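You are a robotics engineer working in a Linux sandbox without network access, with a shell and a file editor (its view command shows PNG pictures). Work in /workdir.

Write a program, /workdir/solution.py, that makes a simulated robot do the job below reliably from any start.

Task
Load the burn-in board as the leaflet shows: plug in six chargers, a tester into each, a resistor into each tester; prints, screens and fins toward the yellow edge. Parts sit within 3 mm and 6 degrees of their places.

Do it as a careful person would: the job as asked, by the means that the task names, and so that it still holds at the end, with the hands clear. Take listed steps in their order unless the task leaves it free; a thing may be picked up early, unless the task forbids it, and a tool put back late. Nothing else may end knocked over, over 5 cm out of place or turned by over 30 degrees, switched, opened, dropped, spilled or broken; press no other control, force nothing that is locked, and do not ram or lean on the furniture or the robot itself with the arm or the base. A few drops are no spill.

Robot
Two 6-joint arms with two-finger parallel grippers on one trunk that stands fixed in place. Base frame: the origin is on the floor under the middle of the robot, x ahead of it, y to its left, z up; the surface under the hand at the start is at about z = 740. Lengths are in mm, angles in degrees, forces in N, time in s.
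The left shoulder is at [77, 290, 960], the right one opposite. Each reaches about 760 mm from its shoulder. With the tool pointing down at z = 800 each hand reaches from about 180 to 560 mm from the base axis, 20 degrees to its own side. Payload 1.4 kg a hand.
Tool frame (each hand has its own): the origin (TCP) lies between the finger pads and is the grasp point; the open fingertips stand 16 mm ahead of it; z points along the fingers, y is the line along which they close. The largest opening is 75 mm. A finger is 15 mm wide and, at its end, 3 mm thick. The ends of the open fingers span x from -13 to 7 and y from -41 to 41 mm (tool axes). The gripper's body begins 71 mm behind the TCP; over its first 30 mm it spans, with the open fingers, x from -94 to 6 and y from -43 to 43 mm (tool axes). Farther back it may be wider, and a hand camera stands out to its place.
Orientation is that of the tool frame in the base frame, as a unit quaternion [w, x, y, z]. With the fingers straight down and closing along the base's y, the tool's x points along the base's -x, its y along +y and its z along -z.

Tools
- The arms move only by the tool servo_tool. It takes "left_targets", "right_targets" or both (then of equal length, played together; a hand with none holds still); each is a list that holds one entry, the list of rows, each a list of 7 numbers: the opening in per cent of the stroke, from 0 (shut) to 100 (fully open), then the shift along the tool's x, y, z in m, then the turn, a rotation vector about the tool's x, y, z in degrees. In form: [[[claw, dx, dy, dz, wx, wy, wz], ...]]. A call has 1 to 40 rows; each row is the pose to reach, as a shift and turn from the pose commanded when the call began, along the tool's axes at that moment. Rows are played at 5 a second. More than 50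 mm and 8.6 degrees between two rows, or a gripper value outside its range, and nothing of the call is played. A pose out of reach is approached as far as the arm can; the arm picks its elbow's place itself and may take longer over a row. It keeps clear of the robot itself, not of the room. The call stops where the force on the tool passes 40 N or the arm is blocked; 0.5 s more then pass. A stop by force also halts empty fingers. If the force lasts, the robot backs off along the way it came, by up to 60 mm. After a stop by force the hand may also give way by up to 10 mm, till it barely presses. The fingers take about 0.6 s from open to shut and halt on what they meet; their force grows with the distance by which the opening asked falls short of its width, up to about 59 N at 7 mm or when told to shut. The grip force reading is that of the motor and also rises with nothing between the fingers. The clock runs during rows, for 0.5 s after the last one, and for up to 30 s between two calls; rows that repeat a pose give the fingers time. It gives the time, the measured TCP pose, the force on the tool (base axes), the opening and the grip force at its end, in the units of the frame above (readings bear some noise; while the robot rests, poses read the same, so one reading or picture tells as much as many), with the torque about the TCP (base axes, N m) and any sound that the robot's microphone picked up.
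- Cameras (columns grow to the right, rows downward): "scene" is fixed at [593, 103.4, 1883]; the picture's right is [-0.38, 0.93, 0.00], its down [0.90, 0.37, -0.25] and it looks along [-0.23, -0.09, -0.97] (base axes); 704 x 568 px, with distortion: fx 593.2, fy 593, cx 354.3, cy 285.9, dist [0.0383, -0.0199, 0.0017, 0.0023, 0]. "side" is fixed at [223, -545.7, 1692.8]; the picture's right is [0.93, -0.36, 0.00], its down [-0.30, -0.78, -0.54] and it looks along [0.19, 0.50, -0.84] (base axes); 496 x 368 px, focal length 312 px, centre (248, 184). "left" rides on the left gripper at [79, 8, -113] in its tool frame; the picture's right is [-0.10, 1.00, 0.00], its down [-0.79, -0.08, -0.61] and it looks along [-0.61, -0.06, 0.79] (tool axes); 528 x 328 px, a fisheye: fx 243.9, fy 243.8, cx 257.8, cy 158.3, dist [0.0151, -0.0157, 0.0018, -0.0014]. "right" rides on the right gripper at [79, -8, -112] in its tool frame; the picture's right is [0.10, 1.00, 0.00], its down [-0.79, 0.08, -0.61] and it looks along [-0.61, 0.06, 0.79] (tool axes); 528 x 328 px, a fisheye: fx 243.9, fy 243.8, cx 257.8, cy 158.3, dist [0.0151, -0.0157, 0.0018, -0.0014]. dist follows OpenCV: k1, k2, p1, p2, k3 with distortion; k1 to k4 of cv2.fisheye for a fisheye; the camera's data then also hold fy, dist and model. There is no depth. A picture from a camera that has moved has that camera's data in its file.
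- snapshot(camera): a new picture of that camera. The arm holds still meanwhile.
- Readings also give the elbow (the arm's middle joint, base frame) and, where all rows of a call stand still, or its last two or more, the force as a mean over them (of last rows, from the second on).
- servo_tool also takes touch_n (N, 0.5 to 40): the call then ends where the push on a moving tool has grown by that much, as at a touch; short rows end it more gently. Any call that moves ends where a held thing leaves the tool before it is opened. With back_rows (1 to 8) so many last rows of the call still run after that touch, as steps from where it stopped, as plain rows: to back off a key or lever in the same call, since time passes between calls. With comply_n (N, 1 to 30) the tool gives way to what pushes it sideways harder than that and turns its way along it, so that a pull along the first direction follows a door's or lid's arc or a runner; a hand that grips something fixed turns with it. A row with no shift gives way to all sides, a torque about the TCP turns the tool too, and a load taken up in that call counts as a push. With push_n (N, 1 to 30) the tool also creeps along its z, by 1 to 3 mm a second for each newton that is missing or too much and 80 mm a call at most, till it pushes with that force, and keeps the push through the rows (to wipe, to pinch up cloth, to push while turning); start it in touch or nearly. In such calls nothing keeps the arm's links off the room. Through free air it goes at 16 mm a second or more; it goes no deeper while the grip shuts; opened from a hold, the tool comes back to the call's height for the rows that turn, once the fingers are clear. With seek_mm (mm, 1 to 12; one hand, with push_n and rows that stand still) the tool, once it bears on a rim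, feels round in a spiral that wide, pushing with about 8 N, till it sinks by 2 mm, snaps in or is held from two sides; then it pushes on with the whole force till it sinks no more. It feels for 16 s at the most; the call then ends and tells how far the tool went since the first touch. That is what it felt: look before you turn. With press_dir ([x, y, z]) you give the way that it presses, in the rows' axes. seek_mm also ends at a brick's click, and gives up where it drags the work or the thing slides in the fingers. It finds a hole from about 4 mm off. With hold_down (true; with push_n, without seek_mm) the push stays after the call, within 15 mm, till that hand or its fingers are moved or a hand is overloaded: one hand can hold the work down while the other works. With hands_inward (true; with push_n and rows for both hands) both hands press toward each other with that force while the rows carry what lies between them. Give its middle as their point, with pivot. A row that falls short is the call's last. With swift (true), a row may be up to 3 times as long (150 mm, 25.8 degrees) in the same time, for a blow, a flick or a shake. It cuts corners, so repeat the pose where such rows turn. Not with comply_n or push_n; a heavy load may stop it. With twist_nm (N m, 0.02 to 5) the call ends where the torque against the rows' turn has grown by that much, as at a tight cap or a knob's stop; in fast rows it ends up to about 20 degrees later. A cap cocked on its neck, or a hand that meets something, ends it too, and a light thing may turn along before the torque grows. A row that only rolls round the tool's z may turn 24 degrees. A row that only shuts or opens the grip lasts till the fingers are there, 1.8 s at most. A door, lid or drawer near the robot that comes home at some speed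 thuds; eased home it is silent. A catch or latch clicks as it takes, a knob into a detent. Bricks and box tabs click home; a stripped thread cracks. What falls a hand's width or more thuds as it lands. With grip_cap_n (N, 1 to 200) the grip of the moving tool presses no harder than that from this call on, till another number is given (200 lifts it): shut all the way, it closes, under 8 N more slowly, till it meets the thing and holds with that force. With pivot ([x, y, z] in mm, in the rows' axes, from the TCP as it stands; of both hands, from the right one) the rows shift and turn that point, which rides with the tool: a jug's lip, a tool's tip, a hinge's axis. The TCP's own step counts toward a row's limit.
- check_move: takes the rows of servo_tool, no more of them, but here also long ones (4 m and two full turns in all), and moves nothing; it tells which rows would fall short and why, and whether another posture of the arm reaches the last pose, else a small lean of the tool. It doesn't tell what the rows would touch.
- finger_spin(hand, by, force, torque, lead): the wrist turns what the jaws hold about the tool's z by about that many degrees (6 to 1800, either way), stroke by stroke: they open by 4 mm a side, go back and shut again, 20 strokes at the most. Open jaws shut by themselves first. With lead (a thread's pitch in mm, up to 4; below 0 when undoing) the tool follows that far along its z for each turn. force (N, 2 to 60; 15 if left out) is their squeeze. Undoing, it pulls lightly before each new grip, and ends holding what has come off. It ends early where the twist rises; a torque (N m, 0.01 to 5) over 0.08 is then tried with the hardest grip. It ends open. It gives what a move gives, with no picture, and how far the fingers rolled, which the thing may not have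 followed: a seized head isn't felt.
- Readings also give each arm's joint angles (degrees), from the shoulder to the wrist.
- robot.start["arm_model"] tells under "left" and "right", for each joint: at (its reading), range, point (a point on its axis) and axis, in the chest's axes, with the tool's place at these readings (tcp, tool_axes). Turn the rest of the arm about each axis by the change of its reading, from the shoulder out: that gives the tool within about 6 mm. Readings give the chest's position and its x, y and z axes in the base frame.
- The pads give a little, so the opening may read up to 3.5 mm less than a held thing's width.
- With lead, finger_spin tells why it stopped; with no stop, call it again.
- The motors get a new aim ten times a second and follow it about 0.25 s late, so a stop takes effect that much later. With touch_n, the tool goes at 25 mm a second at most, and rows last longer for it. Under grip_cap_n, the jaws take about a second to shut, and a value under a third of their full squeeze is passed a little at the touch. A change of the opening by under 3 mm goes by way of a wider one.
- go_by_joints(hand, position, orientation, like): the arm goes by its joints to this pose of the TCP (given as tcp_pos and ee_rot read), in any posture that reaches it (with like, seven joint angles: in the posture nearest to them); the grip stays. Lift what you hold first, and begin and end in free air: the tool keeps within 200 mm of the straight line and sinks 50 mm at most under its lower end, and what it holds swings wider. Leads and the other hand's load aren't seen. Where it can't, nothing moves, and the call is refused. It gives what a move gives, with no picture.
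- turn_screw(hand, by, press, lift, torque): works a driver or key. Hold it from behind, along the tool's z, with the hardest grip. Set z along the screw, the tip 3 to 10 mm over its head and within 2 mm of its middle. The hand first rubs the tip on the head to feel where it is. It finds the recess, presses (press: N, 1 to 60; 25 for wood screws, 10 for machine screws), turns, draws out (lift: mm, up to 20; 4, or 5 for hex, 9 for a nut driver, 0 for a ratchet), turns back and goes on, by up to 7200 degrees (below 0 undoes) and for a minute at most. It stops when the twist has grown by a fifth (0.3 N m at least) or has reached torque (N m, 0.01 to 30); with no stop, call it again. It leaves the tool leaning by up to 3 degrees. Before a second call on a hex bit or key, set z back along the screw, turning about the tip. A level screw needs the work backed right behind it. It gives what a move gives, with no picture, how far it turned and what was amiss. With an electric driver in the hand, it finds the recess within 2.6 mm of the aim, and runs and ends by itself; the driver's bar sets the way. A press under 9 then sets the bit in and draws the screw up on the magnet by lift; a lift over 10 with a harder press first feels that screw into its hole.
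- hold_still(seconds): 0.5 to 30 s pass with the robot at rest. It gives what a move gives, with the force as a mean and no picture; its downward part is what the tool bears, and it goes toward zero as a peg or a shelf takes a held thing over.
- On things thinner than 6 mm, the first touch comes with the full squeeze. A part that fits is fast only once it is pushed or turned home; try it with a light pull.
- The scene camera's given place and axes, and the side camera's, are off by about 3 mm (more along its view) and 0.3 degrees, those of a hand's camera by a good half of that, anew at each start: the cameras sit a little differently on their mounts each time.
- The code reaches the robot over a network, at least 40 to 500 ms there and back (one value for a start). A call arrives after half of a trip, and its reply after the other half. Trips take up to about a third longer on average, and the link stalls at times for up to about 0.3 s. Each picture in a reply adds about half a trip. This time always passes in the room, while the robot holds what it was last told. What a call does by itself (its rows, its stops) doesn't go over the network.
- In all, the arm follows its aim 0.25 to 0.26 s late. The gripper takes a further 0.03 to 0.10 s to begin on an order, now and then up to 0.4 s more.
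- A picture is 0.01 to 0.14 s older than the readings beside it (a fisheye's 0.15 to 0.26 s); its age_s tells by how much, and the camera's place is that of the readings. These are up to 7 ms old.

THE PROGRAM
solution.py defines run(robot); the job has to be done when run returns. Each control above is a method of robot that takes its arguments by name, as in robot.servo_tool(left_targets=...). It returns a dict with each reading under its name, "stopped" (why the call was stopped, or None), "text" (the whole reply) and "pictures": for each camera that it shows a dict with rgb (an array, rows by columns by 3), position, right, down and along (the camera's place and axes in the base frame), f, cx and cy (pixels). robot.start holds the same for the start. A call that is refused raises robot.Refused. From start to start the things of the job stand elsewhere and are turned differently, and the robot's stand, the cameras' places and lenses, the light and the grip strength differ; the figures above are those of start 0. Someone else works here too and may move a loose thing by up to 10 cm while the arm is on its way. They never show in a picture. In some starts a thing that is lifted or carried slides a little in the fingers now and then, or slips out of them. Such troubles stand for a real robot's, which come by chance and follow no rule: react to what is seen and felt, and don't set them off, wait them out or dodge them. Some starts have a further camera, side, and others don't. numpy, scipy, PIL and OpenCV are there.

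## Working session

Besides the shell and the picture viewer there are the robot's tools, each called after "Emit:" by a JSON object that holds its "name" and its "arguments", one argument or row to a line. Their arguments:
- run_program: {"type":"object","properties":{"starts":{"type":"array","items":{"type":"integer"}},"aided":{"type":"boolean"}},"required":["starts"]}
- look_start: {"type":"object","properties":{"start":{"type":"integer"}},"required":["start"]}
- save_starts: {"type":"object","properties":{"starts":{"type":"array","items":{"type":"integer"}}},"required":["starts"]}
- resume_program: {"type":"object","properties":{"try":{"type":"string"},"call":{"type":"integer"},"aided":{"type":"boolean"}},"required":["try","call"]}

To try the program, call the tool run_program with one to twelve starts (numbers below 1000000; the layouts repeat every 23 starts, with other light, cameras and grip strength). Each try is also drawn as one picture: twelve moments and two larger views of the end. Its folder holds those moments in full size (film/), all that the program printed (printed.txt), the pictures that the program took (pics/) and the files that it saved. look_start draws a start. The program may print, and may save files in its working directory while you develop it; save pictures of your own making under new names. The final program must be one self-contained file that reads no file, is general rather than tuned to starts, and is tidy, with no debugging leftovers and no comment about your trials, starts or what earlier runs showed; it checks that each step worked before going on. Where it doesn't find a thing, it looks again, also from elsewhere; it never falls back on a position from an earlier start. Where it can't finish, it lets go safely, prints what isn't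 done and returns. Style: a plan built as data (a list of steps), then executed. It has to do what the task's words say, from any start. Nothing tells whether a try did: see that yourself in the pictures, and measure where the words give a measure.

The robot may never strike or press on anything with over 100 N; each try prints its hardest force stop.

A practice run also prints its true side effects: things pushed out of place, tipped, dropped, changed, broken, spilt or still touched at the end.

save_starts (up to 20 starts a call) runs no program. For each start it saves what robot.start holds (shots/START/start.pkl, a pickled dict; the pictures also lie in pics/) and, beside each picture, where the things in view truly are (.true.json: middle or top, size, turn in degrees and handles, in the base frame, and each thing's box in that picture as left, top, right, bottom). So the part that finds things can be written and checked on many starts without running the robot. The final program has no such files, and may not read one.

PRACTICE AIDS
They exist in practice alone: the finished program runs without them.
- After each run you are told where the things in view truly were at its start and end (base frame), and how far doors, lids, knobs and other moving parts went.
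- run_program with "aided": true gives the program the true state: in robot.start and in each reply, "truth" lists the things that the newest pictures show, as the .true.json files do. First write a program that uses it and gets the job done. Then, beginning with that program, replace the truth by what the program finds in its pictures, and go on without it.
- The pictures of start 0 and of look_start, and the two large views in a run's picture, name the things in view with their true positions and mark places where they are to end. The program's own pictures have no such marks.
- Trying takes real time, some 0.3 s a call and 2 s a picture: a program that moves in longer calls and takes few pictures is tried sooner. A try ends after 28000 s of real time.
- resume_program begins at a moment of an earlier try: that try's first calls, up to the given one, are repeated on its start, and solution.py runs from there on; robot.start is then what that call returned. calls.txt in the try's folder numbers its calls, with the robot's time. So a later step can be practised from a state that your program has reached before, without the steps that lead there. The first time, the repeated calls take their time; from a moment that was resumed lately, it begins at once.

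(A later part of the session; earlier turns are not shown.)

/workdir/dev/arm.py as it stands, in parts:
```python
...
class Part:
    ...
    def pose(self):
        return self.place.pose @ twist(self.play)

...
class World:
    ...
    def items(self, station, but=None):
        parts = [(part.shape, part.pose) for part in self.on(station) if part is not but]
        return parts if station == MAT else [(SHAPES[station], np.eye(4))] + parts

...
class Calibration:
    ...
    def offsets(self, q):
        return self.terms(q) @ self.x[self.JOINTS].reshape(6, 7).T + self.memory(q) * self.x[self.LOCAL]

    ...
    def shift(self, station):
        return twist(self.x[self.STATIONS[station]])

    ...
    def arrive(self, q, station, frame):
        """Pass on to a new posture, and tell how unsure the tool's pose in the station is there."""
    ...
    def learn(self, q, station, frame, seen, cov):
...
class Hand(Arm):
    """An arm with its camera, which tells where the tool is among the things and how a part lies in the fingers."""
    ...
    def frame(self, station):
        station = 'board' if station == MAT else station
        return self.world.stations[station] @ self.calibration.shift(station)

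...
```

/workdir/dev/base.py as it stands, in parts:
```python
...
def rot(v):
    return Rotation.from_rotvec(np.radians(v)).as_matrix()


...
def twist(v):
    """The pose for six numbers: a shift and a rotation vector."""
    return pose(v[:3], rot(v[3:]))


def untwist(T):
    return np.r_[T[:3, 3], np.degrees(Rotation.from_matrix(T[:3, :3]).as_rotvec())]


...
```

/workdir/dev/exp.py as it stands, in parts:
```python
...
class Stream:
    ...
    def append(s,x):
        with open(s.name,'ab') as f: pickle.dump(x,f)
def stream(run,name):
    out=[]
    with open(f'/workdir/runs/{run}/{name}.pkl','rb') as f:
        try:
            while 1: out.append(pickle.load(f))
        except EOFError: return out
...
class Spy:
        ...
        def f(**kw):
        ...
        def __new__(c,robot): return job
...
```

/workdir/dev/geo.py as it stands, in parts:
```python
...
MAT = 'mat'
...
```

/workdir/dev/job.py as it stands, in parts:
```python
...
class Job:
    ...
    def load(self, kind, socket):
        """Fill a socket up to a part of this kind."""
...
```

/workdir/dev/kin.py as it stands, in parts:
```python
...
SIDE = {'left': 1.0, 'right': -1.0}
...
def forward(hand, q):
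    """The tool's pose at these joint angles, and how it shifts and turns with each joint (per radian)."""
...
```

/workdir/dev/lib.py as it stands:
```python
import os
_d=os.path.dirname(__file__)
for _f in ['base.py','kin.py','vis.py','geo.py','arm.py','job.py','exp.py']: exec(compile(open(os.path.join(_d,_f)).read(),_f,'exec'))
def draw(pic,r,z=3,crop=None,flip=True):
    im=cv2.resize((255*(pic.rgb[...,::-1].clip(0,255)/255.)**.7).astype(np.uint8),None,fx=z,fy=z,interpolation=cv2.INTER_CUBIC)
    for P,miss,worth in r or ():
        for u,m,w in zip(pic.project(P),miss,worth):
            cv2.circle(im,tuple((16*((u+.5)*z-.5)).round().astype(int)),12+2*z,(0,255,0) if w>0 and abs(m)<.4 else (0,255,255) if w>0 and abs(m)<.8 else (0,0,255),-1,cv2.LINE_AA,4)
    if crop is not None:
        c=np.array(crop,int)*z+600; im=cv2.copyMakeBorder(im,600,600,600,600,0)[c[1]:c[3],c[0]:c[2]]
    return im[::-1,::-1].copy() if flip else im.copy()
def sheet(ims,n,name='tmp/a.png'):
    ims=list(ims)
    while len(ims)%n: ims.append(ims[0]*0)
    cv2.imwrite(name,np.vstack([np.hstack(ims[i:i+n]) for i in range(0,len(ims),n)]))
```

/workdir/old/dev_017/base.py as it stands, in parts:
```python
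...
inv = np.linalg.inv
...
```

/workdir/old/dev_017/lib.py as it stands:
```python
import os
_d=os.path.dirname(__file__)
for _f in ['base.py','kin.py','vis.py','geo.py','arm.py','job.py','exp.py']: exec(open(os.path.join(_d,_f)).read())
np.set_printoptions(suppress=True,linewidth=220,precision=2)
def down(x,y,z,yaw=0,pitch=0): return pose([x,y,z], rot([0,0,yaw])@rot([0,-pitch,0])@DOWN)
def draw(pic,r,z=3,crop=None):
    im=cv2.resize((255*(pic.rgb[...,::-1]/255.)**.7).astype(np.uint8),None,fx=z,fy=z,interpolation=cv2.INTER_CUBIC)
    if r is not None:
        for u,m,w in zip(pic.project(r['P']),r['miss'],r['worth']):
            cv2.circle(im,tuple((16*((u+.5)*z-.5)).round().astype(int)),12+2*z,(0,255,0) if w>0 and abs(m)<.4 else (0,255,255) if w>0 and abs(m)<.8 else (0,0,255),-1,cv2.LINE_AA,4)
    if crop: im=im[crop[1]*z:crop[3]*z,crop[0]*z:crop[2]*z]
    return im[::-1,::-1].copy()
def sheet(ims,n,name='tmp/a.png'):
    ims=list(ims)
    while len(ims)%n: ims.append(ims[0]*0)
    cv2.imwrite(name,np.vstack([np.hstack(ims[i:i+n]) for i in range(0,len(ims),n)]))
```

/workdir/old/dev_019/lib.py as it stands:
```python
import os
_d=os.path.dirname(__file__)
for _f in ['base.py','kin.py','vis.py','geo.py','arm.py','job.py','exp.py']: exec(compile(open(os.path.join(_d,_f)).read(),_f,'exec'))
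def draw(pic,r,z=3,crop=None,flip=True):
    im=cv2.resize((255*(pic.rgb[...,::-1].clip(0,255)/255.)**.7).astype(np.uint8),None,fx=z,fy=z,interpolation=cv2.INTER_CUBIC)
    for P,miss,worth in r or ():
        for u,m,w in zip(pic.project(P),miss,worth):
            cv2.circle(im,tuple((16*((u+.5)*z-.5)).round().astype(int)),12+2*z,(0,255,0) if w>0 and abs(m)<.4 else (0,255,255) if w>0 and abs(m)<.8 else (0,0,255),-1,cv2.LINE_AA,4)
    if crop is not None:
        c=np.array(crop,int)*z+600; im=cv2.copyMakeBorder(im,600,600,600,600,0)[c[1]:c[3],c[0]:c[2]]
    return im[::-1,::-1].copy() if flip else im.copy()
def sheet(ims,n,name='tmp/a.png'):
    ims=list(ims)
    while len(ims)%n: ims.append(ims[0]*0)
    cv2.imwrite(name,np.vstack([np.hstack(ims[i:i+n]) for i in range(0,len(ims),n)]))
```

View /workdir/tmp/a.png

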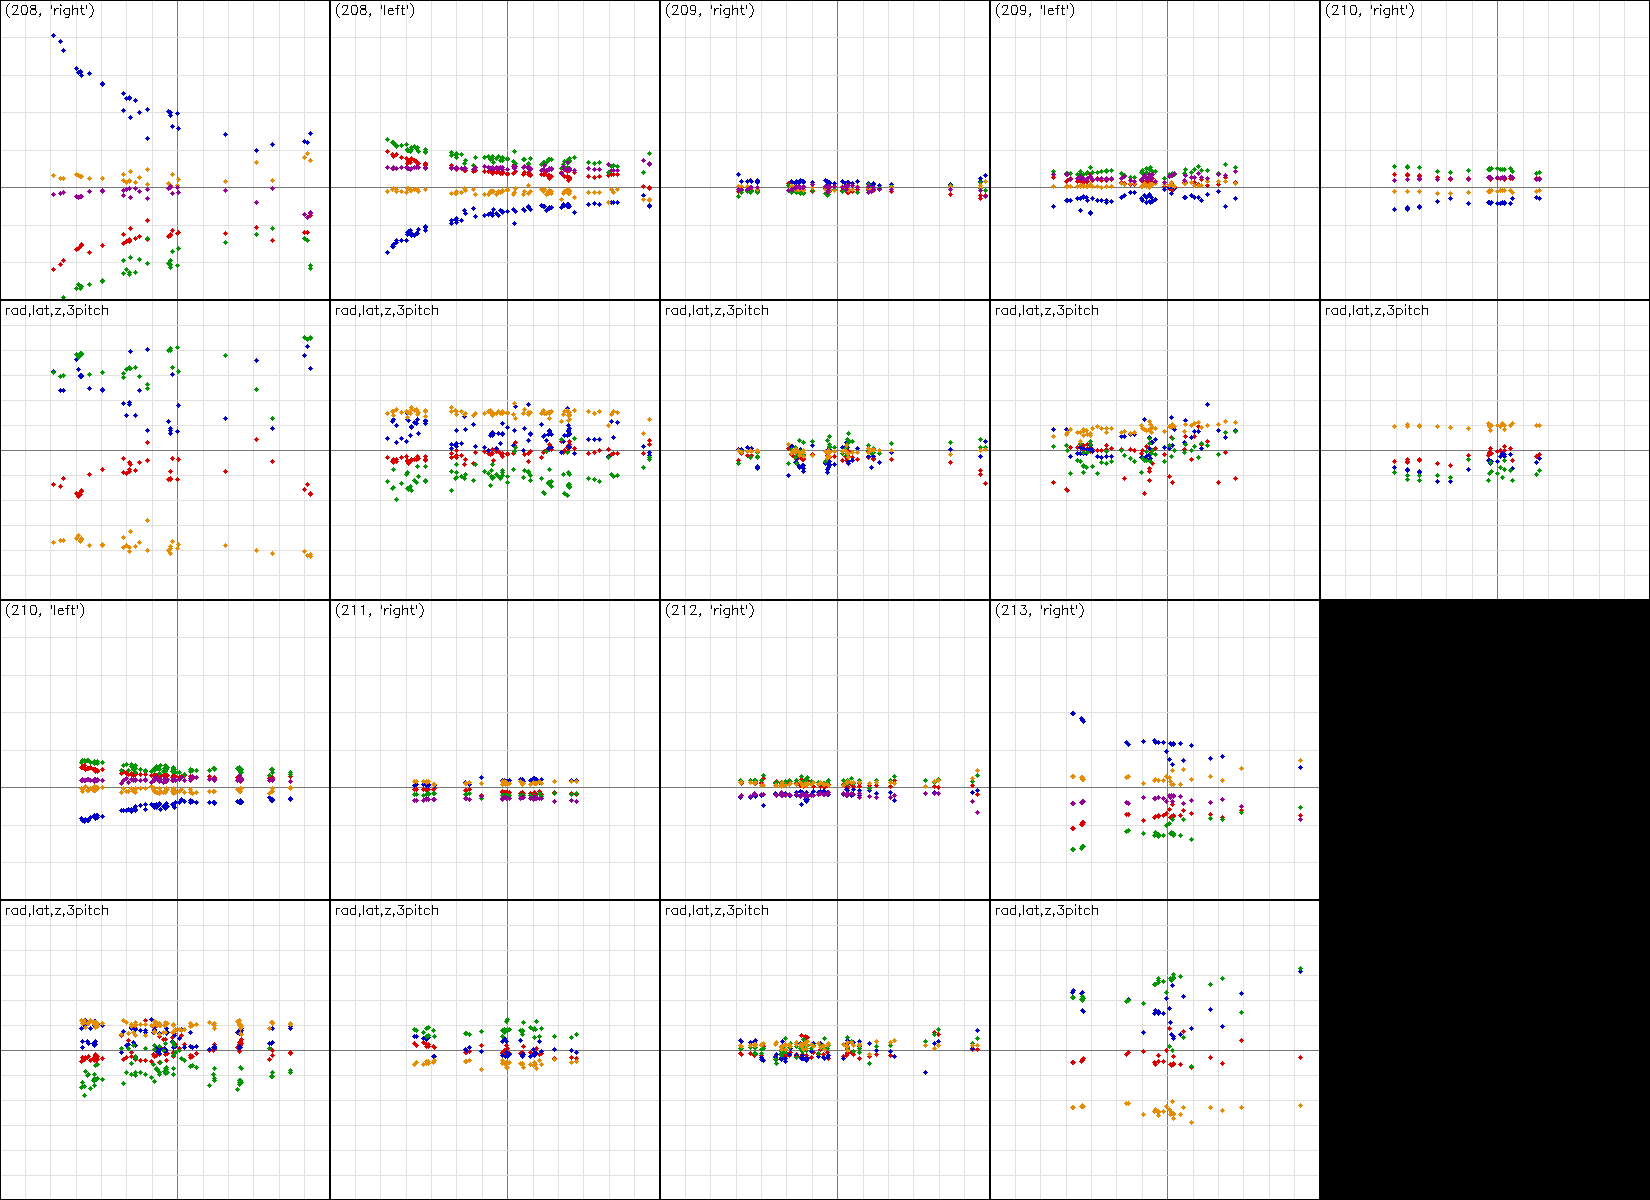

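```bash
cd /workdir && cat > tmp/q.py <<'E'
from lib import *
D=pickle.load(open('tmp/of.pkl','rb'))
for k,v in D.items():
    v=[x for x in v if x[4][0,3]>540]
    e=np.array([untwist(inv(x[3])@x[4]) for x in v]); w=np.array([np.r_[(x[4]-x[3])[:3,3],untwist(x[4]@inv(x[3]))[3:]] for x in v])
    b=np.array([np.r_[rot(-x[1][0]*Z)@y[:3],rot(-x[1][0]*Z)@y[3:]] for x,y in zip(v,w)])
    p=[np.degrees(np.arccos(-x[4][2,2])) for x in v]
    print(k,len(v),'pitch %.0f..%.0f'%(min(p),max(p)),'tool',e.mean(0).round(1),e.std(0).round(1),'| world',w.mean(0).round(1),w.std(0).round(1),'| arm',b.std(0).round(1))
E
PYTHONPATH=$PYTHONPATH:dev python3 tmp/q.py; head -c 1500 dev/k3.py
```

```text
(208, 'right') 23 pitch 39..66 tool [ -5.5   4.7 -20.1  -1.9  -5.7   3.5] [3.1 2.3 2.7 0.5 0.7 1. ] | world [-10.4   6.   17.5   3.9  -5.8  -0.7] [4.5 2.1 2.  1.  0.6 0.3] | arm [1.9 4.4 2.  0.2 0.1 0.3]
(208, 'left') 66 pitch 30..66 tool [ 3.9  3.6  4.4 -2.8  1.4  2.6] [1.7 1.9 1.  0.3 0.5 0.4] | world [ 0.9  3.2 -6.   3.8  1.4  0.3] [1.  1.9 1.6 0.5 0.5 0.4] | arm [1.1 1.9 1.6 0.2 0.3 0.4]
(209, 'right') 38 pitch 30..67 tool [ 0.2 -2.4 -0.2  0.1 -0.2 -0.1] [1.2 1.5 1.2 0.2 0.1 0.2] | world [-0.2 -2.4  0.  -0.1 -0.2 -0. ] [1.  1.5 1.4 0.2 0.1 0.2] | arm [0.4 1.7 1.4 0.2 0.2 0.2]
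(209, 'left') 21 pitch 33..43 tool [ 1.6 -1.1  1.8 -1.5  0.9 -7.6] [1.2 0.7 0.8 0.1 0.3 0.2] | world [-0.2 -0.9 -2.5 -3.6  0.8  6.9] [0.6 0.7 1.4 0.2 0.3 0.3] | arm [0.4 0.8 1.4 0.2 0.7 0.3]
(210, 'right') 18 pitch 28..44 tool [ 2.7 -2.8  3.5 -0.4  1.8 -2.1] [1.  1.5 0.8 0.4 0.1 0.3] | world [ 0.4 -2.8 -4.4 -1.1  1.8  1.8] [0.4 1.5 1.3 0.5 0.1 0.1] | arm [1.  1.3 1.3 0.1 0.3 0.1]
(210, 'left') 66 pitch 31..67 tool [ 3.5  2.9  3.9 -1.3  1.2  4.8] [1.4 1.8 1.  0.2 0.2 0.2] | world [ 0.7  2.5 -5.4  4.4  1.2 -2.2] [1.2 1.8 1.4 0.4 0.2 0.8] | arm [1.2 1.9 1.4 0.3 0.4 0.8]
(211, 'right') 39 pitch 28..49 tool [-2.6  0.3 -3.   0.7 -1.2 -2.2] [0.8 1.5 0.6 0.2 0.2 0.1] | world [-0.3  0.1  4.  -2.1 -1.2  0.9] [0.6 1.5 0.8 0.1 0.2 0.2] | arm [0.7 1.5 0.8 0.1 0.4 0.2]
(211, 'left') 33 pitch 20..61 tool [ 2.8  2.6  3.6 -1.4  0.8 -0.7] [1.5 1.6 1.4 0.4 0.3 0.4] | world [ 0.7  2.6 -4.6  0.7  0.8  1.4] [1.  1.5 1.7 0.3 0.3 0.2] | arm [0.6 1.6 1.7 0.2 0.2 0.2]
(212, 'right') 37 pitch 31..66 tool [ 0.4 -0.6 -0.5  0.6 -0.1 -3.8] [1.  1.6 0.8 0.1 0.1 0.2] | world [-0.6 -0.5  0.1 -3.2 -0.1  2.1] [0.8 1.6 1.1 0.4 0.1 0.5] | arm [0.5 1.6 1.1 0.1 0.6 0.5]
(212, 'left') 32 pitch 30..43 tool [ 3.8  7.7  7.3 -0.7  2.8  0.2] [1.5 2.1 1.4 0.3 0.2 0.3] | world [ 2.2  7.6 -8.1  0.7  2.8  0.3] [1.2 2.1 1.8 0.4 0.2 0.2] | arm [0.6 2.2 1.8 0.1 0.1 0.2]
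(213, 'right') 19 pitch 45..48 tool [ -5.4   5.  -12.9  -0.1  -4.2   3.4] [2.3 2.3 0.6 0.3 0.2 0.3] | world [-5.   5.3 12.9  2.6 -4.2 -2.3] [2.  2.3 1.8 0.5 0.2 0.2] | arm [0.6 3.2 1.8 0.3 0.2 0.2]
(213, 'left') 43 pitch 20..56 tool [2.  3.9 2.1 0.1 0.8 1.4] [1.5 1.4 1.3 0.2 0.2 0.3] | world [ 0.1  3.9 -2.9  0.9  0.8 -1.1] [1.  1.4 1.7 0.4 0.2 0.2] | arm [0.5 1.6 1.7 0.2 0.3 0.2]
from lib import *
def ok(q,m=-52): return q is not None and (q>QLO+4).all() and (q<QHI-4).all() and q[2]>m
for m in (-45,-58):
 for x in (480,520,590,642,700):
  for z in (790,830,870,920):
    o=[]
    for y in (300,200,145,100,75,50,30,5,-20,-40,-65,-100,-140):
        p=next((p for p in range(0,95,5) if ok(ik('left',down(x,y,z,0,p)),m)),None); o.append('%3s'%(p if p is not None else '-'))
    print(m,x,z,' '.join(o))
```

```bash
cd /workdir && grep -a ' look r' runs/023_start208/printed.txt | awk '{k=$1; l[k]=$0; if(!(k in s)){s[k]=1;o[n++]=k}} END{for(i=0;i<n;i++)print l[o[i]]}' | sed 's/\] \[.*//' | cut -c1-90 | head -42
```

```text
  #10 look r resistors w 1 share 0.78/943 [ -5.2   2.1 -10.5  -3.5  -5.9   0.9
  #12 look r resistors w 6 share 0.77/860 [-3.   1.3 -7.  -0.4 -0.2  0.4
  #14 look r board w 1 share 0.97/586 [15.6  4.3 -2.6  1.  -0.6  1.1
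  #16 look r board w 0 share 0.98/621 [ 5.4  5.2 -0.5 -0.7  0.2 -0.5
  #125 look r board w 0 share 0.98/650 [ 1.8 -1.  -2.3 -0.   0.1  0.1
  #128 look r board w 0 share 0.97/355 [ 1.3 -3.2 -6.5 -0.2 -0.2  0.4
  #130 look r board w 0 share 0.97/562 [-0.1 -0.7  0.4 -0.1 -0.  -0. 
  #134 look r board w 0 share 0.98/547 [-0.3 -0.8 -1.6 -0.  -0.1 -0.1
  #142 look r board w 0 share 0.98/564 [-2.8  0.  -2.4  0.5 -0.4 -0.5
  #144 look r board w 0 share 1.00/354 [-0.4 -1.8 -1.3  0.2 -0.1  0. 
  #151 look r board w 0 share 0.99/357 [-0.3  1.  -0.4 -0.1 -0.  -0. 
  #153 look r board w 0 share 0.99/337 [ 0.6 -0.6  1.3 -0.  -0.1  0.1
  #163 look r board w 0 share 0.98/341 [-0.7  0.1 -2.  -0.   0.  -0.1
  #166 look r board w 0 share 0.98/393 [-1.4  0.6 -0.1 -0.1 -0.  -0.1
  #225 look r testers w 1 share 0.43/886 [10.9 13.6 -0.3  0.9 -0.5  0.9
  #228 look r chargers w 1 share 0.64/387 [ 0.1  3.4 -3.7  0.2  0.4  0.3
  #231 look r chargers w 1 share 0.67/382 [-1.2 -0.2 -2.  -0.2  0.5  0.1
  #235 look r chargers w 0 share 1.00/26 [ 1.1 -0.2  0.1 -0.1 -0.2  0.3
  #239 look r chargers w 1 share 0.12/93 [24.4 19.8 21.8  4.  12.4  0.6
  #244 look r resistors w 1 share 0.72/695 [-1.3 -0.2  3.7 -1.5  0.6 -0.7
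  #247 look r resistors w 0 share 0.82/577 [ 1.  -1.7  1.8 -0.8  0.4 -0.5
  #255 look r resistors w 0 share 0.81/551 [ 0.6  0.3 -1.  -0.3 -0.  -0.1
  #259 look r testers w 1 share 0.15/546 [ 14.6  26.  -16.1  -3.4   0.1   1.5
  #262 look r testers w 1 share 0.21/39 [-0.3 -6.3 29.6 -1.5  2.1  1.8
  #265 look r testers w 1 share 0.21/17 [20.2 -9.3  1.   0.  -3.3  3.6
  #270 look r testers w 1 share 0.00/0 [ 24.9 -27.   10.8  -0.2   0.3   2.9
  #273 look r board w 0 share 0.96/639 [-1.6 -1.   2.6 -0.1  0.3 -0.1
  #275 look r board w 0 share 0.96/522 [-0.6 -1.1  1.1  0.  -0.   0.1
  #277 look r board w 0 share 0.99/343 [-1.  -1.5  0.  -0.1 -0.1  0.1
  #280 look r board w 0 share 0.85/364 [-1.2  0.6 -0.3 -0.2 -0.2  0. 
  #285 look r board w 0 share 0.84/363 [ 0.3  0.3  0.9 -0.1  0.  -0. 
  #289 look r board w 0 share 0.81/368 [-0.2 -0.4 -0.2 -0.  -0.  -0.1
  #291 look r board w 0 share 0.69/374 [ 1.9 -0.   1.8  0.1  0.1  0.3
  #294 look r board w 0 share 0.72/373 [-2.4  0.2 -1.5  0.  -0.  -0.2
  #297 look r board w 0 share 0.94/288 [-0.4  0.8 -1.4 -0.1  0.  -0.1
  #334 look r board w 0 share 0.98/725 [-0.3 -1.3  2.1  0.3  0.2 -0. 
  #336 look r board w 0 share 0.97/581 [ 0.5  0.9 -0.2  0.  -0.   0. 
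  #338 look r board w 0 share 0.95/695 [-0.7 -0.3  0.4  0.1  0.  -0. 
  #340 look r board w 0 share 0.95/686 [-0.7  0.4 -0.8 -0.1  0.1 -0. 
  #344 look r board w 0 share 0.99/666 [-1.6  0.8  0.2  0.3 -0.1  0.1
  #346 look r board w 0 share 0.99/531 [ 1.  -0.7  0.4  0.1  0.1 -0. 
  #350 look r board w 0 share 0.99/510 [-1.1  0.6  0.2 -0.2 -0.  -0.1
```

```bash
cd /workdir && cat > dev/kx.py <<'E'
from lib import *
import glob
D={}
for run in sorted(os.listdir('runs')):
    if run[:3] not in('017','019','022','023'): continue
    L={}
    for l in stream(run,'looks'):
        if l['station']!=MAT and l['share']>0.72 and l['share']>L.get((l['n'],l['station']),dict(share=0))['share']: L[l['n'],l['station']]=dict(l,pic=0)
    for l in L.values():
        a=Hand.__new__(Hand); a.__dict__.update(l['state']['d']); seen=l['tool']@twist(l['x'][:6])
        if np.hypot(*seen[:2,3])>260: continue
        D.setdefault((run,a.hand),[]).append((l['n'],a.q,l['station'],l['state']['stations'][l['station']],seen))
pickle.dump(D,open('tmp/kx.pkl','wb')); print(len(D),sum(map(len,D.values())))
E
time PYTHONPATH=$PYTHONPATH:dev python3 dev/kx.py
cat > dev/ky.py <<'E'
from lib import *
import sys
D=pickle.load(open('tmp/kx.pkl','rb'))
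class C(Calibration):
    c=1; tool_spread=[2,2,2,1,1,1]
    def __init__(s,hand):
        super().__init__(hand); s.cov[s.TOOL,s.TOOL]=np.diag(s.tool_spread)**2
    def tool(s,q):
        T=forward(s.hand,q+s.offsets(q))[0]; T[:3,3]=s.c*T[:3,3]+(1-s.c)*forward(s.hand,q)[0][:3,3]
        return T@twist(s.x[s.TOOL])
    def slopes(s,q,station,frame):
        H=super().slopes(q,station,frame); H[:3,:48]*=s.c; return H
def test(N=40,**kw):
    K=type('K',(C,),kw); E=[]; S=[]
    for (run,hand),v in D.items():
        c=K(hand); F={}; last=None
        for i,(n,q,st,fr,seen) in enumerate(v[:N]):
            if st in F and not np.allclose(F[st],fr): break
            F[st]=fr; frame=fr@c.shift(st); c.arrive(q,st,frame); e=untwist(inv(c.tool(q))@frame@seen)
            if norm(e[:3])>40: break
            E.append([i,abs(q-(q if last is None else last)).max(),norm(e[:3]),norm(e[3:])]); last=q
            c.learn(q,st,frame,seen,np.diag([.2,.1,.3,.08,.08,.08])**2)
        S.append(norm(c.x[54:56]))
    E=np.array(E); f=lambda m:'%.2f/%.1f %.2f'%(np.sqrt((E[m,2]**2).mean()),np.percentile(E[m,2],98),np.sqrt((E[m,3]**2).mean()))
    print(str({k:v if np.size(v)<8 else '..' for k,v in kw.items()}).ljust(70),'| 1-3',f((E[:,0]>0)&(E[:,0]<4)),'| far',f((E[:,0]>3)&(E[:,1]>15)),'| mid',f((E[:,0]>3)&(E[:,1]<15)&(E[:,1]>4)),'| near',f((E[:,0]>3)&(E[:,1]<4)),'shift %.1f'%np.mean(S),flush=True)
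if __name__=='__main__':
    test()
    test(c=.5); test(c=.3); test(c=.3,LOCAL_SPREAD=np.array([.6,.6,.6,.5,.5,.5])); test(tool_spread=[4,4,6,2,3,2])
E
time PYTHONPATH=$PYTHONPATH:dev python3 dev/ky.py
```

```text
68 6849
{}                                                                     | 1-3 5.81/13.9 0.73 | far 2.76/8.3 0.47 | mid 1.55/2.9 0.30 | near 1.42/4.3 0.23 shift 6.3
{'c': 0.5}                                                             | 1-3 6.34/15.5 0.70 | far 2.90/9.8 0.48 | mid 1.53/2.8 0.31 | near 1.58/4.1 0.24 shift 7.4
{'c': 0.3}                                                             | 1-3 6.83/16.2 0.69 | far 3.26/11.3 0.53 | mid 1.56/2.9 0.32 | near 1.76/4.3 0.25 shift 8.9
{'c': 0.3, 'LOCAL_SPREAD': array([0.6, 0.6, 0.6, 0.5, 0.5, 0.5])}      | 1-3 6.86/16.0 0.75 | far 3.30/10.8 0.59 | mid 1.55/3.0 0.33 | near 1.75/4.0 0.25 shift 8.4
{'tool_spread': [4, 4, 6, 2, 3, 2]}                                    | 1-3 5.33/13.1 0.85 | far 2.78/8.7 0.49 | mid 1.55/2.9 0.30 | near 1.42/4.2 0.23 shift 5.4
real	0m7.961s
user	0m5.074s
sys	0m2.812s

real	0m29.924s
user	0m30.047s
sys	0m0.044s
```

```bash
cd /workdir && cat > tmp/q.py <<'E'
from lib import *
D=pickle.load(open('tmp/of.pkl','rb'))
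for k in [(208,'right'),(213,'right'),(208,'left')]:
    v=D[k]; seen=set()
    for x in v:
        key=tuple((x[1]/14).round())
        if key in seen: continue
        seen.add(key)
        B=rot(-x[1][0]*Z)
        print(k[0],x[0],x[1].round(),'tool',untwist(inv(x[3])@x[4]).round(1),'arm',(B@(x[4]-x[3])[:3,3]).round(),(B@untwist(x[4]@inv(x[3]))[3:]).round(1),'dq',(x[2]-x[1]).round(1))
E
PYTHONPATH=$PYTHONPATH:dev python3 tmp/q.py | head -24
```

```text
208 14 [ 13.  39. -12.  40.  -8.  11.] tool [ -2.3   2.8 -12.6  -1.3  -6.6   2.6] arm [-2.  4. 12.] [ 0.7 -7.  -1.5] dq [  0.4  -7.   10.4 -10.1  -0.3   2. ]
208 16 [ 32.  36.  -2.  22. -21.  21.] tool [ -4.2  11.1 -19.   -2.6  -5.6   3.4] arm [-2. 15. 16.] [ 0.9 -7.  -0.5] dq [ 1.8 -5.7  8.2 -8.6 -0.8  2.5]
208 125 [ 38.  46. -21.  32. -26.  26.] tool [ -2.4   9.9 -18.5  -2.7  -5.1   4. ] arm [-2. 15. 15.] [ 0.6 -7.  -0.7] dq [ 1.7 -6.3 10.2 -9.7 -1.   2.6]
208 128 [ 33.  63. -49.  39. -24.  24.] tool [ -0.3   8.6 -21.4  -2.7  -5.5   3.9] arm [-7. 16. 15.] [ 0.8 -7.1 -0.7] dq [  1.6 -10.9  20.2 -15.4  -0.9   2.4]
208 130 [ 34.  67. -45.  33. -24.  23.] tool [ -1.7   5.7 -18.9  -2.4  -5.3   4. ] arm [-6. 12. 15.] [ 0.8 -7.  -1. ] dq [  1.2  -9.7  18.3 -14.6  -0.7   2.3]
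208 142 [ 14.  22.  19.  12. -12.   8.] tool [ -7.2   3.6 -18.7  -1.1  -6.3   2.6] arm [-4.  6. 19.] [ 0.9 -6.8 -0.9] dq [ 0.8 -6.1  7.1 -7.3 -0.4  1.9]
208 144 [12. 42. -3. 13. -9.  7.] tool [ -7.2   3.5 -19.9  -1.1  -6.6   2.3] arm [-6.  6. 20.] [ 1.  -6.9 -0.7] dq [  0.5  -6.6  10.1 -10.2  -0.1   1.6]
208 151 [12. 44. -3. 10. -9.  7.] tool [ -7.8   1.8 -19.4  -1.1  -6.5   2.5] arm [-6.  4. 20.] [ 1.1 -6.9 -0.9] dq [  0.3  -6.3  10.  -10.2  -0.    1.6]
208 163 [ 12.  46.   0.   4. -10.   6.] tool [ -8.3   1.2 -19.9  -1.   -6.4   2.5] arm [-6.  4. 20.] [ 1.1 -6.8 -0.8] dq [  0.3  -6.1   9.9 -10.3   0.    1.5]
208 225 [ 44.  10.  31.  26.   8. -15.] tool [-11.3  16.8  -7.8   1.8  -6.    0.5] arm [ 2. 18. 12.] [ 0.3 -6.2 -1.4] dq [ 3.4 -5.3  4.9 -6.3 -2.   4.3]
208 228 [ 41.  13.  51. -20.  15. -12.] tool [-16.5  22.1 -14.1   1.7  -6.   -0.7] arm [-7. 21. 22.] [ 0.4 -6.2 -1. ] dq [ 4.5 -6.   6.  -7.1 -4.1  3.7]
208 231 [ 41.  15.  50. -22.  14. -12.] tool [-15.9  20.7 -15.7   1.6  -5.9  -0.5] arm [-8. 19. 23.] [ 0.5 -6.  -1. ] dq [ 4.  -6.   6.1 -6.9 -3.6  3.4]
208 235 [ 42.  33.  52. -43.  14. -11.] tool [-14.5  18.8 -17.1   1.7  -6.1  -0.6] arm [-9. 16. 23.] [ 0.4 -6.2 -1. ] dq [  3.6  -3.8   7.2 -10.4  -3.4   3.1]
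208 259 [ 15.   3.  37.  48.   0. -75.] tool [-3.6  3.1 -6.3  6.6 -1.9  1.4] arm [-2.  4.  6.] [ 0.2 -6.9 -1.4] dq [ 0.9 -7.1  5.7 -5.5 -0.1  2.3]
208 273 [ 53.  40. -12.  27. -43.  35.] tool [ -2.5  11.6 -21.   -2.9  -3.8   5.3] arm [ 2. 20. 13.] [ 0.5 -7.1 -0.5] dq [ 2.4 -4.4  6.5 -6.9 -1.4  3.4]
208 275 [ 47.  52. -19.  14. -41.  27.] tool [ -5.3   9.1 -23.4  -2.5  -4.4   5.1] arm [-3. 20. 16.] [ 0.6 -7.2 -0.2] dq [ 2.2 -5.5  9.4 -9.3 -1.4  2.6]
208 277 [ 42.  68. -40.  11. -39.  20.] tool [ -7.9   5.3 -26.1  -2.1  -4.8   4.9] arm [-9. 18. 19.] [ 0.7 -7.2 -0.1] dq [  1.8  -8.3  15.9 -13.4  -1.2   2. ]
208 285 [ 43.  70. -38.   7. -39.  20.] tool [ -9.3   3.3 -23.5  -1.9  -4.8   5.1] arm [-8. 15. 19.] [ 0.6 -7.2 -0.3] dq [  1.5  -7.6  14.9 -13.2  -1.2   1.9]
208 334 [ 30.  42. -15.  32. -20.  22.] tool [ -2.9   8.1 -17.   -2.5  -5.6   3.4] arm [-2. 12. 15.] [ 0.8 -6.9 -0.8] dq [ 1.3 -6.5  9.9 -9.6 -0.6  2.3]
208 336 [ 26.  56. -35.  36. -17.  20.] tool [ -1.5   8.1 -18.3  -2.4  -5.9   3.2] arm [-5. 12. 15.] [ 0.9 -7.  -0.8] dq [  1.2  -8.7  15.2 -12.9  -0.5   2.2]
208 338 [ 26.  58. -30.  29. -17.  20.] tool [ -2.5   8.2 -18.   -2.4  -5.9   3.1] arm [-4. 12. 16.] [ 0.8 -7.  -0.7] dq [  1.2  -7.8  13.9 -12.5  -0.6   2.1]
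208 344 [ 23.  30.   0.  29. -16.  17.] tool [ -4.9   6.4 -16.3  -1.8  -6.    3.2] arm [-2.  9. 16.] [ 0.7 -7.  -1.1] dq [ 1.1 -6.   7.9 -8.2 -0.7  2.3]
208 346 [ 19.  50. -21.  30. -13.  14.] tool [ -2.6   6.3 -17.1  -1.8  -6.3   2.8] arm [-4.  9. 15.] [ 0.8 -7.  -0.9] dq [  0.9  -7.5  12.5 -11.5  -0.4   2. ]
208 350 [ 19.  51. -19.  25. -14.  14.] tool [ -4.2   6.6 -17.6  -2.   -6.2   2.7] arm [-4.  9. 16.] [ 1.  -6.9 -0.6] dq [  0.9  -7.   11.8 -11.3  -0.2   1.8]
```

```bash
cd /workdir && cat > dev/ky.py <<'E'
from lib import *
import sys
D=pickle.load(open('tmp/kx.pkl','rb'))
class C(Calibration):
    tool_spread=[2,2,2,1,1,1]; base=[0,0,0]; js=[1.5,3,5,5,4,6]; slope=None; tie=None; st=[6,6,.5,.05,.05,1.5]
    def __init__(s,hand):
        s.JOINT_SPREAD=np.c_[s.js,np.outer(np.multiply(s.js,.12) if s.slope is None else s.slope,np.ones(6))].ravel()
        super().__init__(hand); s.cov[s.TOOL,s.TOOL]=np.diag(s.tool_spread)**2; s.cov[54:,54:]=np.diag(np.tile(s.st,4))**2
        s.x=np.r_[s.x,0,0,0]; s.cov=np.pad(s.cov,(0,3)); s.cov[-3:,-3:]=np.diag(s.base)**2
        if s.tie is not None:
            A=np.eye(len(s.x)); A[-3:,0:42:7]=-np.radians(forward(hand,np.multiply(s.tie,[-SIDE[hand],1,1,1,1,1]))[1][:3]); s.cov=A@s.cov@A.T
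    def tool(s,q): return pose(s.x[-3:])@super().tool(q)
    def slopes(s,q,station,frame):
        H=super().slopes(q,station,frame); H[:3,-3:]=s.tool(q)[:3,:3].T; return H
def test(N=40,show=False,**kw):
    K=type('K',(C,),kw); E=[]; S=[]; X=[]
    for (run,hand),v in D.items():
        c=K(hand); F={}; last=None
        for i,(n,q,st,fr,seen) in enumerate(v[:N]):
            if st in F and not np.allclose(F[st],fr): break
            F[st]=fr; frame=fr@c.shift(st); c.arrive(q,st,frame); e=untwist(inv(c.tool(q))@frame@seen)
            if norm(e[:3])>40: break
            E.append([i,abs(q-(q if last is None else last)).max(),norm(e[:3]),norm(e[3:])]); last=q
            c.learn(q,st,frame,seen,np.diag([.2,.1,.3,.08,.08,.08])**2)
        S.append(norm(c.x[54:56])); X.append(np.r_[SIDE[hand],c.x])
    E=np.array(E); f=lambda m:'%.2f/%.1f %.2f'%(np.sqrt((E[m,2]**2).mean()),np.percentile(E[m,2],98),np.sqrt((E[m,3]**2).mean()))
    print('1-3',f((E[:,0]>0)&(E[:,0]<4)),'| far',f((E[:,0]>3)&(E[:,1]>15)),'| mid',f((E[:,0]>3)&(E[:,1]<15)&(E[:,1]>4)),'| near',f((E[:,0]>3)&(E[:,1]<4)),'shift %.1f'%np.mean(S),str(kw).replace(' ',''),flush=True)
    return np.array(X)
if __name__=='__main__':
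    test()
    X=test(base=[15,15,5],N=120)
    for x in X[:16]: print(x[0],x[1:43:7].round(1),x[49:55].round(1),x[-3:].round(1))
    print(X[:,1:43].std(0).reshape(6,7)); print(X[:,49:55].mean(0),X[:,49:55].std(0),X[:,-3:].std(0))
    for s in (1,-1):
        x=X[X[:,0]==s]; A=np.c_[x[:,1:43:7],x[:,0]*s]; w=np.linalg.lstsq(A,x[:,-3:],rcond=None)[0]; print(w.T,(A@w-x[:,-3:]).std(0))
    test(base=[15,15,5])
E
time PYTHONPATH=$PYTHONPATH:dev python3 dev/ky.py
```

```text
1-3 5.81/13.9 0.73 | far 2.76/8.3 0.47 | mid 1.55/2.9 0.30 | near 1.42/4.3 0.23 shift 6.3 {}
1-3 3.34/7.4 0.67 | far 1.89/4.9 0.40 | mid 1.25/2.4 0.28 | near 1.09/2.9 0.21 shift 1.7 {'base':[15,15,5]}
-1.0 [-0.1  0.7 -1.9 -0.   0.4 -1.8] [-1.3 -0.2 -3.7  0.5 -0.2 -0. ] [-14.1   2.6  -4.8]
1.0 [-0.1  0.4 -0.5  1.   0.3 -3.8] [-0.2 -0.1  0.8  0.1 -0.1 -0.1] [-4.3  4.9  1.8]
-1.0 [ 0.3  0.1 -0.   1.5 -1.5 -3. ] [-0.6 -0.1 -0.7  0.3  0.2 -0.1] [ 7.6 -1.6 -2.1]
1.0 [-0.6  0.   0.2  0.3  2.2  0.4] [-0.3 -0.1  0.   0.   0.1  0. ] [ 2.7 -7.2  1.1]
-1.0 [-0.3  1.1 -0.5  3.7  1.2 -0.4] [-0.2 -0.1  0.2 -0.1 -0.   0. ] [15.2  4.4  1.8]
1.0 [ 0.1  0.4 -0.2 -3.4 -0.9 -1.7] [ 0.  -0.1  1.2  0.3 -0.3 -0. ] [-14.2  11.    6.2]
-1.0 [-0.8  0.4 -0.1  3.3  2.3 -5.2] [ 0.1 -0.2 -0.6  0.1 -0.2 -0.1] [14.1 -8.7 -1. ]
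1.0 [-0.3  0.2  0.5 -3.1  0.2  1.9] [-0.  -0.1  0.6  0.   0.1  0.1] [-10.7  -8.7   4.4]
-1.0 [-0.2 -0.2  0.2 -3.  -0.8 -2.3] [-1.5 -0.2 -2.9  0.3  0.2 -0. ] [-6.6 -0.9 -1.7]
1.0 [-0.6  0.4  0.1  1.   1.6 -1.2] [ 0.  -0.2  0.8  0.   0.1  0. ] [10.7 -5.2  3.1]
-1.0 [ 0.3  0.6 -0.   4.5 -0.2 -0.2] [-0.4  0.1 -0.4  0.2  0.1 -0. ] [19.6 -2.9 -0.1]
1.0 [-0.2 -0.1  1.2 -2.   0.9 -3. ] [-0.3 -0.1  0.3  0.   0.3 -0.1] [-3.1  1.4  5.6]
-1.0 [-0.4  0.4 -0.6  1.7 -0.2 -1.3] [-0.2  0.  -2.6  0.3 -0.3 -0. ] [ 8.1 -4.7 -2.6]
1.0 [-0.8  0.7 -0.7  4.6  1.4  2.6] [ 1.4  0.2  0.4 -0.2 -0.4  0. ] [21.6 -6.2 -0.1]
-1.0 [-0.4  0.1 -0.  -0.   1.4 -3.5] [-0.8 -0.3 -0.9 -0.2  0.1 -0. ] [-7.5 -0.1 -0. ]
1.0 [-0.1  0.2  0.1  0.5  0.3 -1.8] [ 0.2  0.   0.2 -0.2 -0.2 -0.1] [-4.9  0.5  1.1]
[[0.38 0.06 0.04 0.03 0.03 0.03 0.04]
 [0.44 0.13 0.08 0.1  0.14 0.09 0.1 ]
 [0.85 0.14 0.17 0.2  0.14 0.16 0.16]
 [2.51 0.12 0.2  0.17 0.11 0.14 0.11]
 [1.19 0.13 0.09 0.11 0.07 0.09 0.11]
 [2.94 0.14 0.12 0.11 0.11 0.15 0.11]]
[-0.26 -0.07 -0.27 -0.04  0.    0.  ] [0.59 0.36 1.11 0.24 0.2  0.1 ] [11.16  5.07  2.01]
[[-3.9   5.52  7.27  4.1  -0.69 -0.02 -1.44]
 [ 7.26  9.12  4.19  0.38  0.08 -0.91 -1.79]
 [-0.99  6.87  2.99 -0.65 -0.41 -0.15 -0.04]] [3.2  3.86 0.74]
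[[-4.41  3.31  4.83  4.24 -2.04 -0.07 -1.4 ]
 [ 6.5  -5.15 -1.38  0.04  1.53  0.02  1.07]
 [ 1.68  6.84  3.67 -0.57  0.37  0.08 -0.15]] [3.2  3.96 1.04]
1-3 3.34/7.4 0.67 | far 2.08/5.3 0.45 | mid 1.45/2.8 0.30 | near 1.23/3.4 0.22 shift 1.7 {'base':[15,15,5]}
real	0m28.259s
user	0m28.186s
sys	0m0.084s
```

```bash
cd /workdir && cat > tmp/q.py <<'E'
from ky import *
b=[15,8,5]; js=[.7,1,1.5,3.5,2,4]
if sys.argv[1]=='0':
    test(base=b,js=js)
    test(base=b,js=js,slope=[.1,.1,.15,.15,.12,.12])
    test(base=b,js=js,slope=[.05,.1,.1,.1,.1,.1],tool_spread=[1,1,2,.3,.3,.3])
    test(base=b,js=js,slope=[0.01]*6,tool_spread=[1,1,2,.3,.3,.3])
    test(base=b,js=js,slope=[.05,.1,.1,.1,.1,.1],tool_spread=[1,1,2,.3,.3,.3],LOCAL_SPREAD=np.array([.2,.2,.25,.3,.3,.3]))
else:
    test(base=[4,4,3],js=js,tie=[0,0,0,90,0,0])
    test(base=[4,4,3],js=js,tie=[15,15,0,75,0,0])
    test(base=b,js=js,st=[4,4,.5,.05,.05,1])
    test(base=b,js=[1,1.5,2,4,3,5],slope=[.12]*6)
    test(base=[15,10,5],js=[1,1.5,2,4,3,5],slope=[.12]*6,tool_spread=[2,2,2,.5,.5,.5])
E
for i in 0 1; do OMP_NUM_THREADS=1 PYTHONPATH=$PYTHONPATH:dev python3 tmp/q.py $i > tmp/o$i & done; wait; cat tmp/o0 tmp/o1
```

```text
1-3 3.30/8.7 0.70 | far 2.08/5.0 0.45 | mid 1.43/2.9 0.29 | near 1.23/3.4 0.22 shift 1.9 {'base':[15,8,5],'js':[0.7,1,1.5,3.5,2,4]}
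1-3 3.28/8.8 0.68 | far 2.08/5.2 0.44 | mid 1.43/2.9 0.29 | near 1.23/3.4 0.22 shift 1.8 {'base':[15,8,5],'js':[0.7,1,1.5,3.5,2,4],'slope':[0.1,0.1,0.15,0.15,0.12,0.12]}
1-3 3.27/8.6 0.65 | far 2.09/5.4 0.44 | mid 1.43/2.9 0.29 | near 1.23/3.4 0.22 shift 1.9 {'base':[15,8,5],'js':[0.7,1,1.5,3.5,2,4],'slope':[0.05,0.1,0.1,0.1,0.1,0.1],'tool_spread':[1,1,2,0.3,0.3,0.3]}
1-3 3.30/8.6 0.65 | far 2.20/5.7 0.45 | mid 1.43/2.9 0.29 | near 1.23/3.3 0.22 shift 1.8 {'base':[15,8,5],'js':[0.7,1,1.5,3.5,2,4],'slope':[0.01,0.01,0.01,0.01,0.01,0.01],'tool_spread':[1,1,2,0.3,0.3,0.3]}
1-3 3.22/8.2 0.65 | far 2.04/5.2 0.43 | mid 1.43/2.9 0.29 | near 1.19/3.2 0.22 shift 1.8 {'base':[15,8,5],'js':[0.7,1,1.5,3.5,2,4],'slope':[0.05,0.1,0.1,0.1,0.1,0.1],'tool_spread':[1,1,2,0.3,0.3,0.3],'LOCAL_SPREAD':array([0.2,0.2,0.25,0.3,0.3,0.3])}
1-3 3.72/9.7 0.70 | far 2.17/5.6 0.45 | mid 1.43/2.9 0.29 | near 1.27/3.6 0.22 shift 2.7 {'base':[4,4,3],'js':[0.7,1,1.5,3.5,2,4],'tie':[0,0,0,90,0,0]}
1-3 4.23/11.5 0.73 | far 2.25/6.4 0.45 | mid 1.43/2.9 0.29 | near 1.29/3.5 0.22 shift 2.9 {'base':[4,4,3],'js':[0.7,1,1.5,3.5,2,4],'tie':[15,15,0,75,0,0]}
1-3 3.11/7.6 0.69 | far 2.08/5.2 0.45 | mid 1.42/2.9 0.29 | near 1.22/3.3 0.22 shift 1.6 {'base':[15,8,5],'js':[0.7,1,1.5,3.5,2,4],'st':[4,4,0.5,0.05,0.05,1]}
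1-3 3.27/8.0 0.66 | far 2.08/5.4 0.44 | mid 1.42/2.9 0.29 | near 1.23/3.4 0.22 shift 1.8 {'base':[15,8,5],'js':[1,1.5,2,4,3,5],'slope':[0.12,0.12,0.12,0.12,0.12,0.12]}
1-3 3.19/7.4 0.64 | far 2.07/5.3 0.44 | mid 1.42/2.9 0.29 | near 1.23/3.4 0.22 shift 1.7 {'base':[15,10,5],'js':[1,1.5,2,4,3,5],'slope':[0.12,0.12,0.12,0.12,0.12,0.12],'tool_spread':[2,2,2,0.5,0.5,0.5]}
```

```bash
cd /workdir && grep -n "def move" -A22 old/dev_022/arm.py | head -40; cat dev/ed.py; cat > tmp/q.py <<'E'
from ky import *
k=dict(base=[15,10,5],js=[1,1.5,2,4,3,5],tool_spread=[2,2,2,.5,.5,.5],st=[5,5,.5,.05,.05,1.5],N=300)
test(slope=[[.12,.001][int(sys.argv[1])]]*6,**k)
E
for i in 0 1; do OMP_NUM_THREADS=1 PYTHONPATH=$PYTHONPATH:dev python3 tmp/q.py $i > tmp/o$i & done; wait; cut -c1-110 tmp/o0 tmp/o1; grep -n "offsets\|\.terms\|calibration\.x" dev/arm.py dev/job.py dev/exp.py | cut -c1-150
```

```text
279:    def move(self, *goals, step=35):
280-        """Go straight through true poses, each joint's aim leading by as much as its friction holds it back."""
281-        T, last, aims = self.tool, self.q, []
282-        lean = np.sign(self.aim[0] - last[0])
283-        for goal in goals:
284-            way = between(T, goal, step, 5)
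285-            for T in way:
286-                q = self.calibration.joints(T)
287-                sense = np.clip((q - last) * len(way) / 0.3, -1, 1)
288-                lean = np.sign(sense[0]) if abs(sense[0]) > 0.3 else lean
289-                sense[0] = lean * max(abs(sense[0]), 0.7)
290-                aims += list(np.linspace(last, q, 2 + int(abs(q - last).max() / 8))[1:] + self.SAG + self.friction(q) * sense)
291-                last = q
292-        return self.play(aims + aims[-1:] * 2)
293-
294-    def crossing(self, start, goal):
295-        """Poses on the line between two, turned the way that keeps the wrist within its range."""
296-        ends = self.calibration.joints(start), self.calibration.joints(goal)
297-        n = 2 + int(abs(ends[1] - ends[0])[3:].max() / 45)
298-        points, postures = np.linspace(start[:3, 3], goal[:3, 3], n), np.linspace(*ends, n)
299-        return [start] + [pose(p, self.calibration.tool(q)[:3, :3]) for p, q in zip(points, postures)][1:-1] + [goal]
300-
301-    def reach(self, goal, step=10):
A='dev/arm.py'; J='dev/job.py'; V='dev/vis.py'; G='dev/geo.py'; B='dev/base.py'; XP='dev/exp.py'
def sub(f,a,b,n=1):
    s=open(f).read(); assert s.count(a)>=1,(f,a)
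    if n==1: assert s.count(a)==1,(f,a,s.count(a))
    open(f,'w').write(s.replace(a,b))
1-3 3.11/7.3 0.64 | far 1.83/4.5 0.40 | mid 1.27/2.7 0.28 | near 1.10/2.9 0.22 shift 1.7 {'slope':[0.12,0.12,0
1-3 3.15/7.3 0.64 | far 1.98/4.8 0.43 | mid 1.29/2.8 0.28 | near 1.10/2.9 0.22 shift 1.6 {'slope':[0.001,0.001
dev/arm.py:118:    def offsets(self, q):
dev/arm.py:119:        return self.terms(q) @ self.x[self.JOINTS].reshape(6, 7).T + self.memory(q) * self.x[self.LOCAL]
dev/arm.py:122:        return forward(self.hand, q + self.offsets(q))[0] @ twist(self.x[self.TOOL])
dev/arm.py:127:            q = true - self.offsets(q)
dev/arm.py:145:        T, J = forward(self.hand, q + self.offsets(q))
dev/arm.py:148:        H[:, self.JOINTS], H[:, self.LOCAL], H[:, self.TOOL] = np.kron(J, self.terms(q)), J, np.eye(6)
dev/arm.py:223:        J = forward(self.hand, self.q + self.calibration.offsets(self.q))[1]
dev/arm.py:229:        elbow = (q + self.calibration.offsets(q).clip(None, 0))[..., 2]
```

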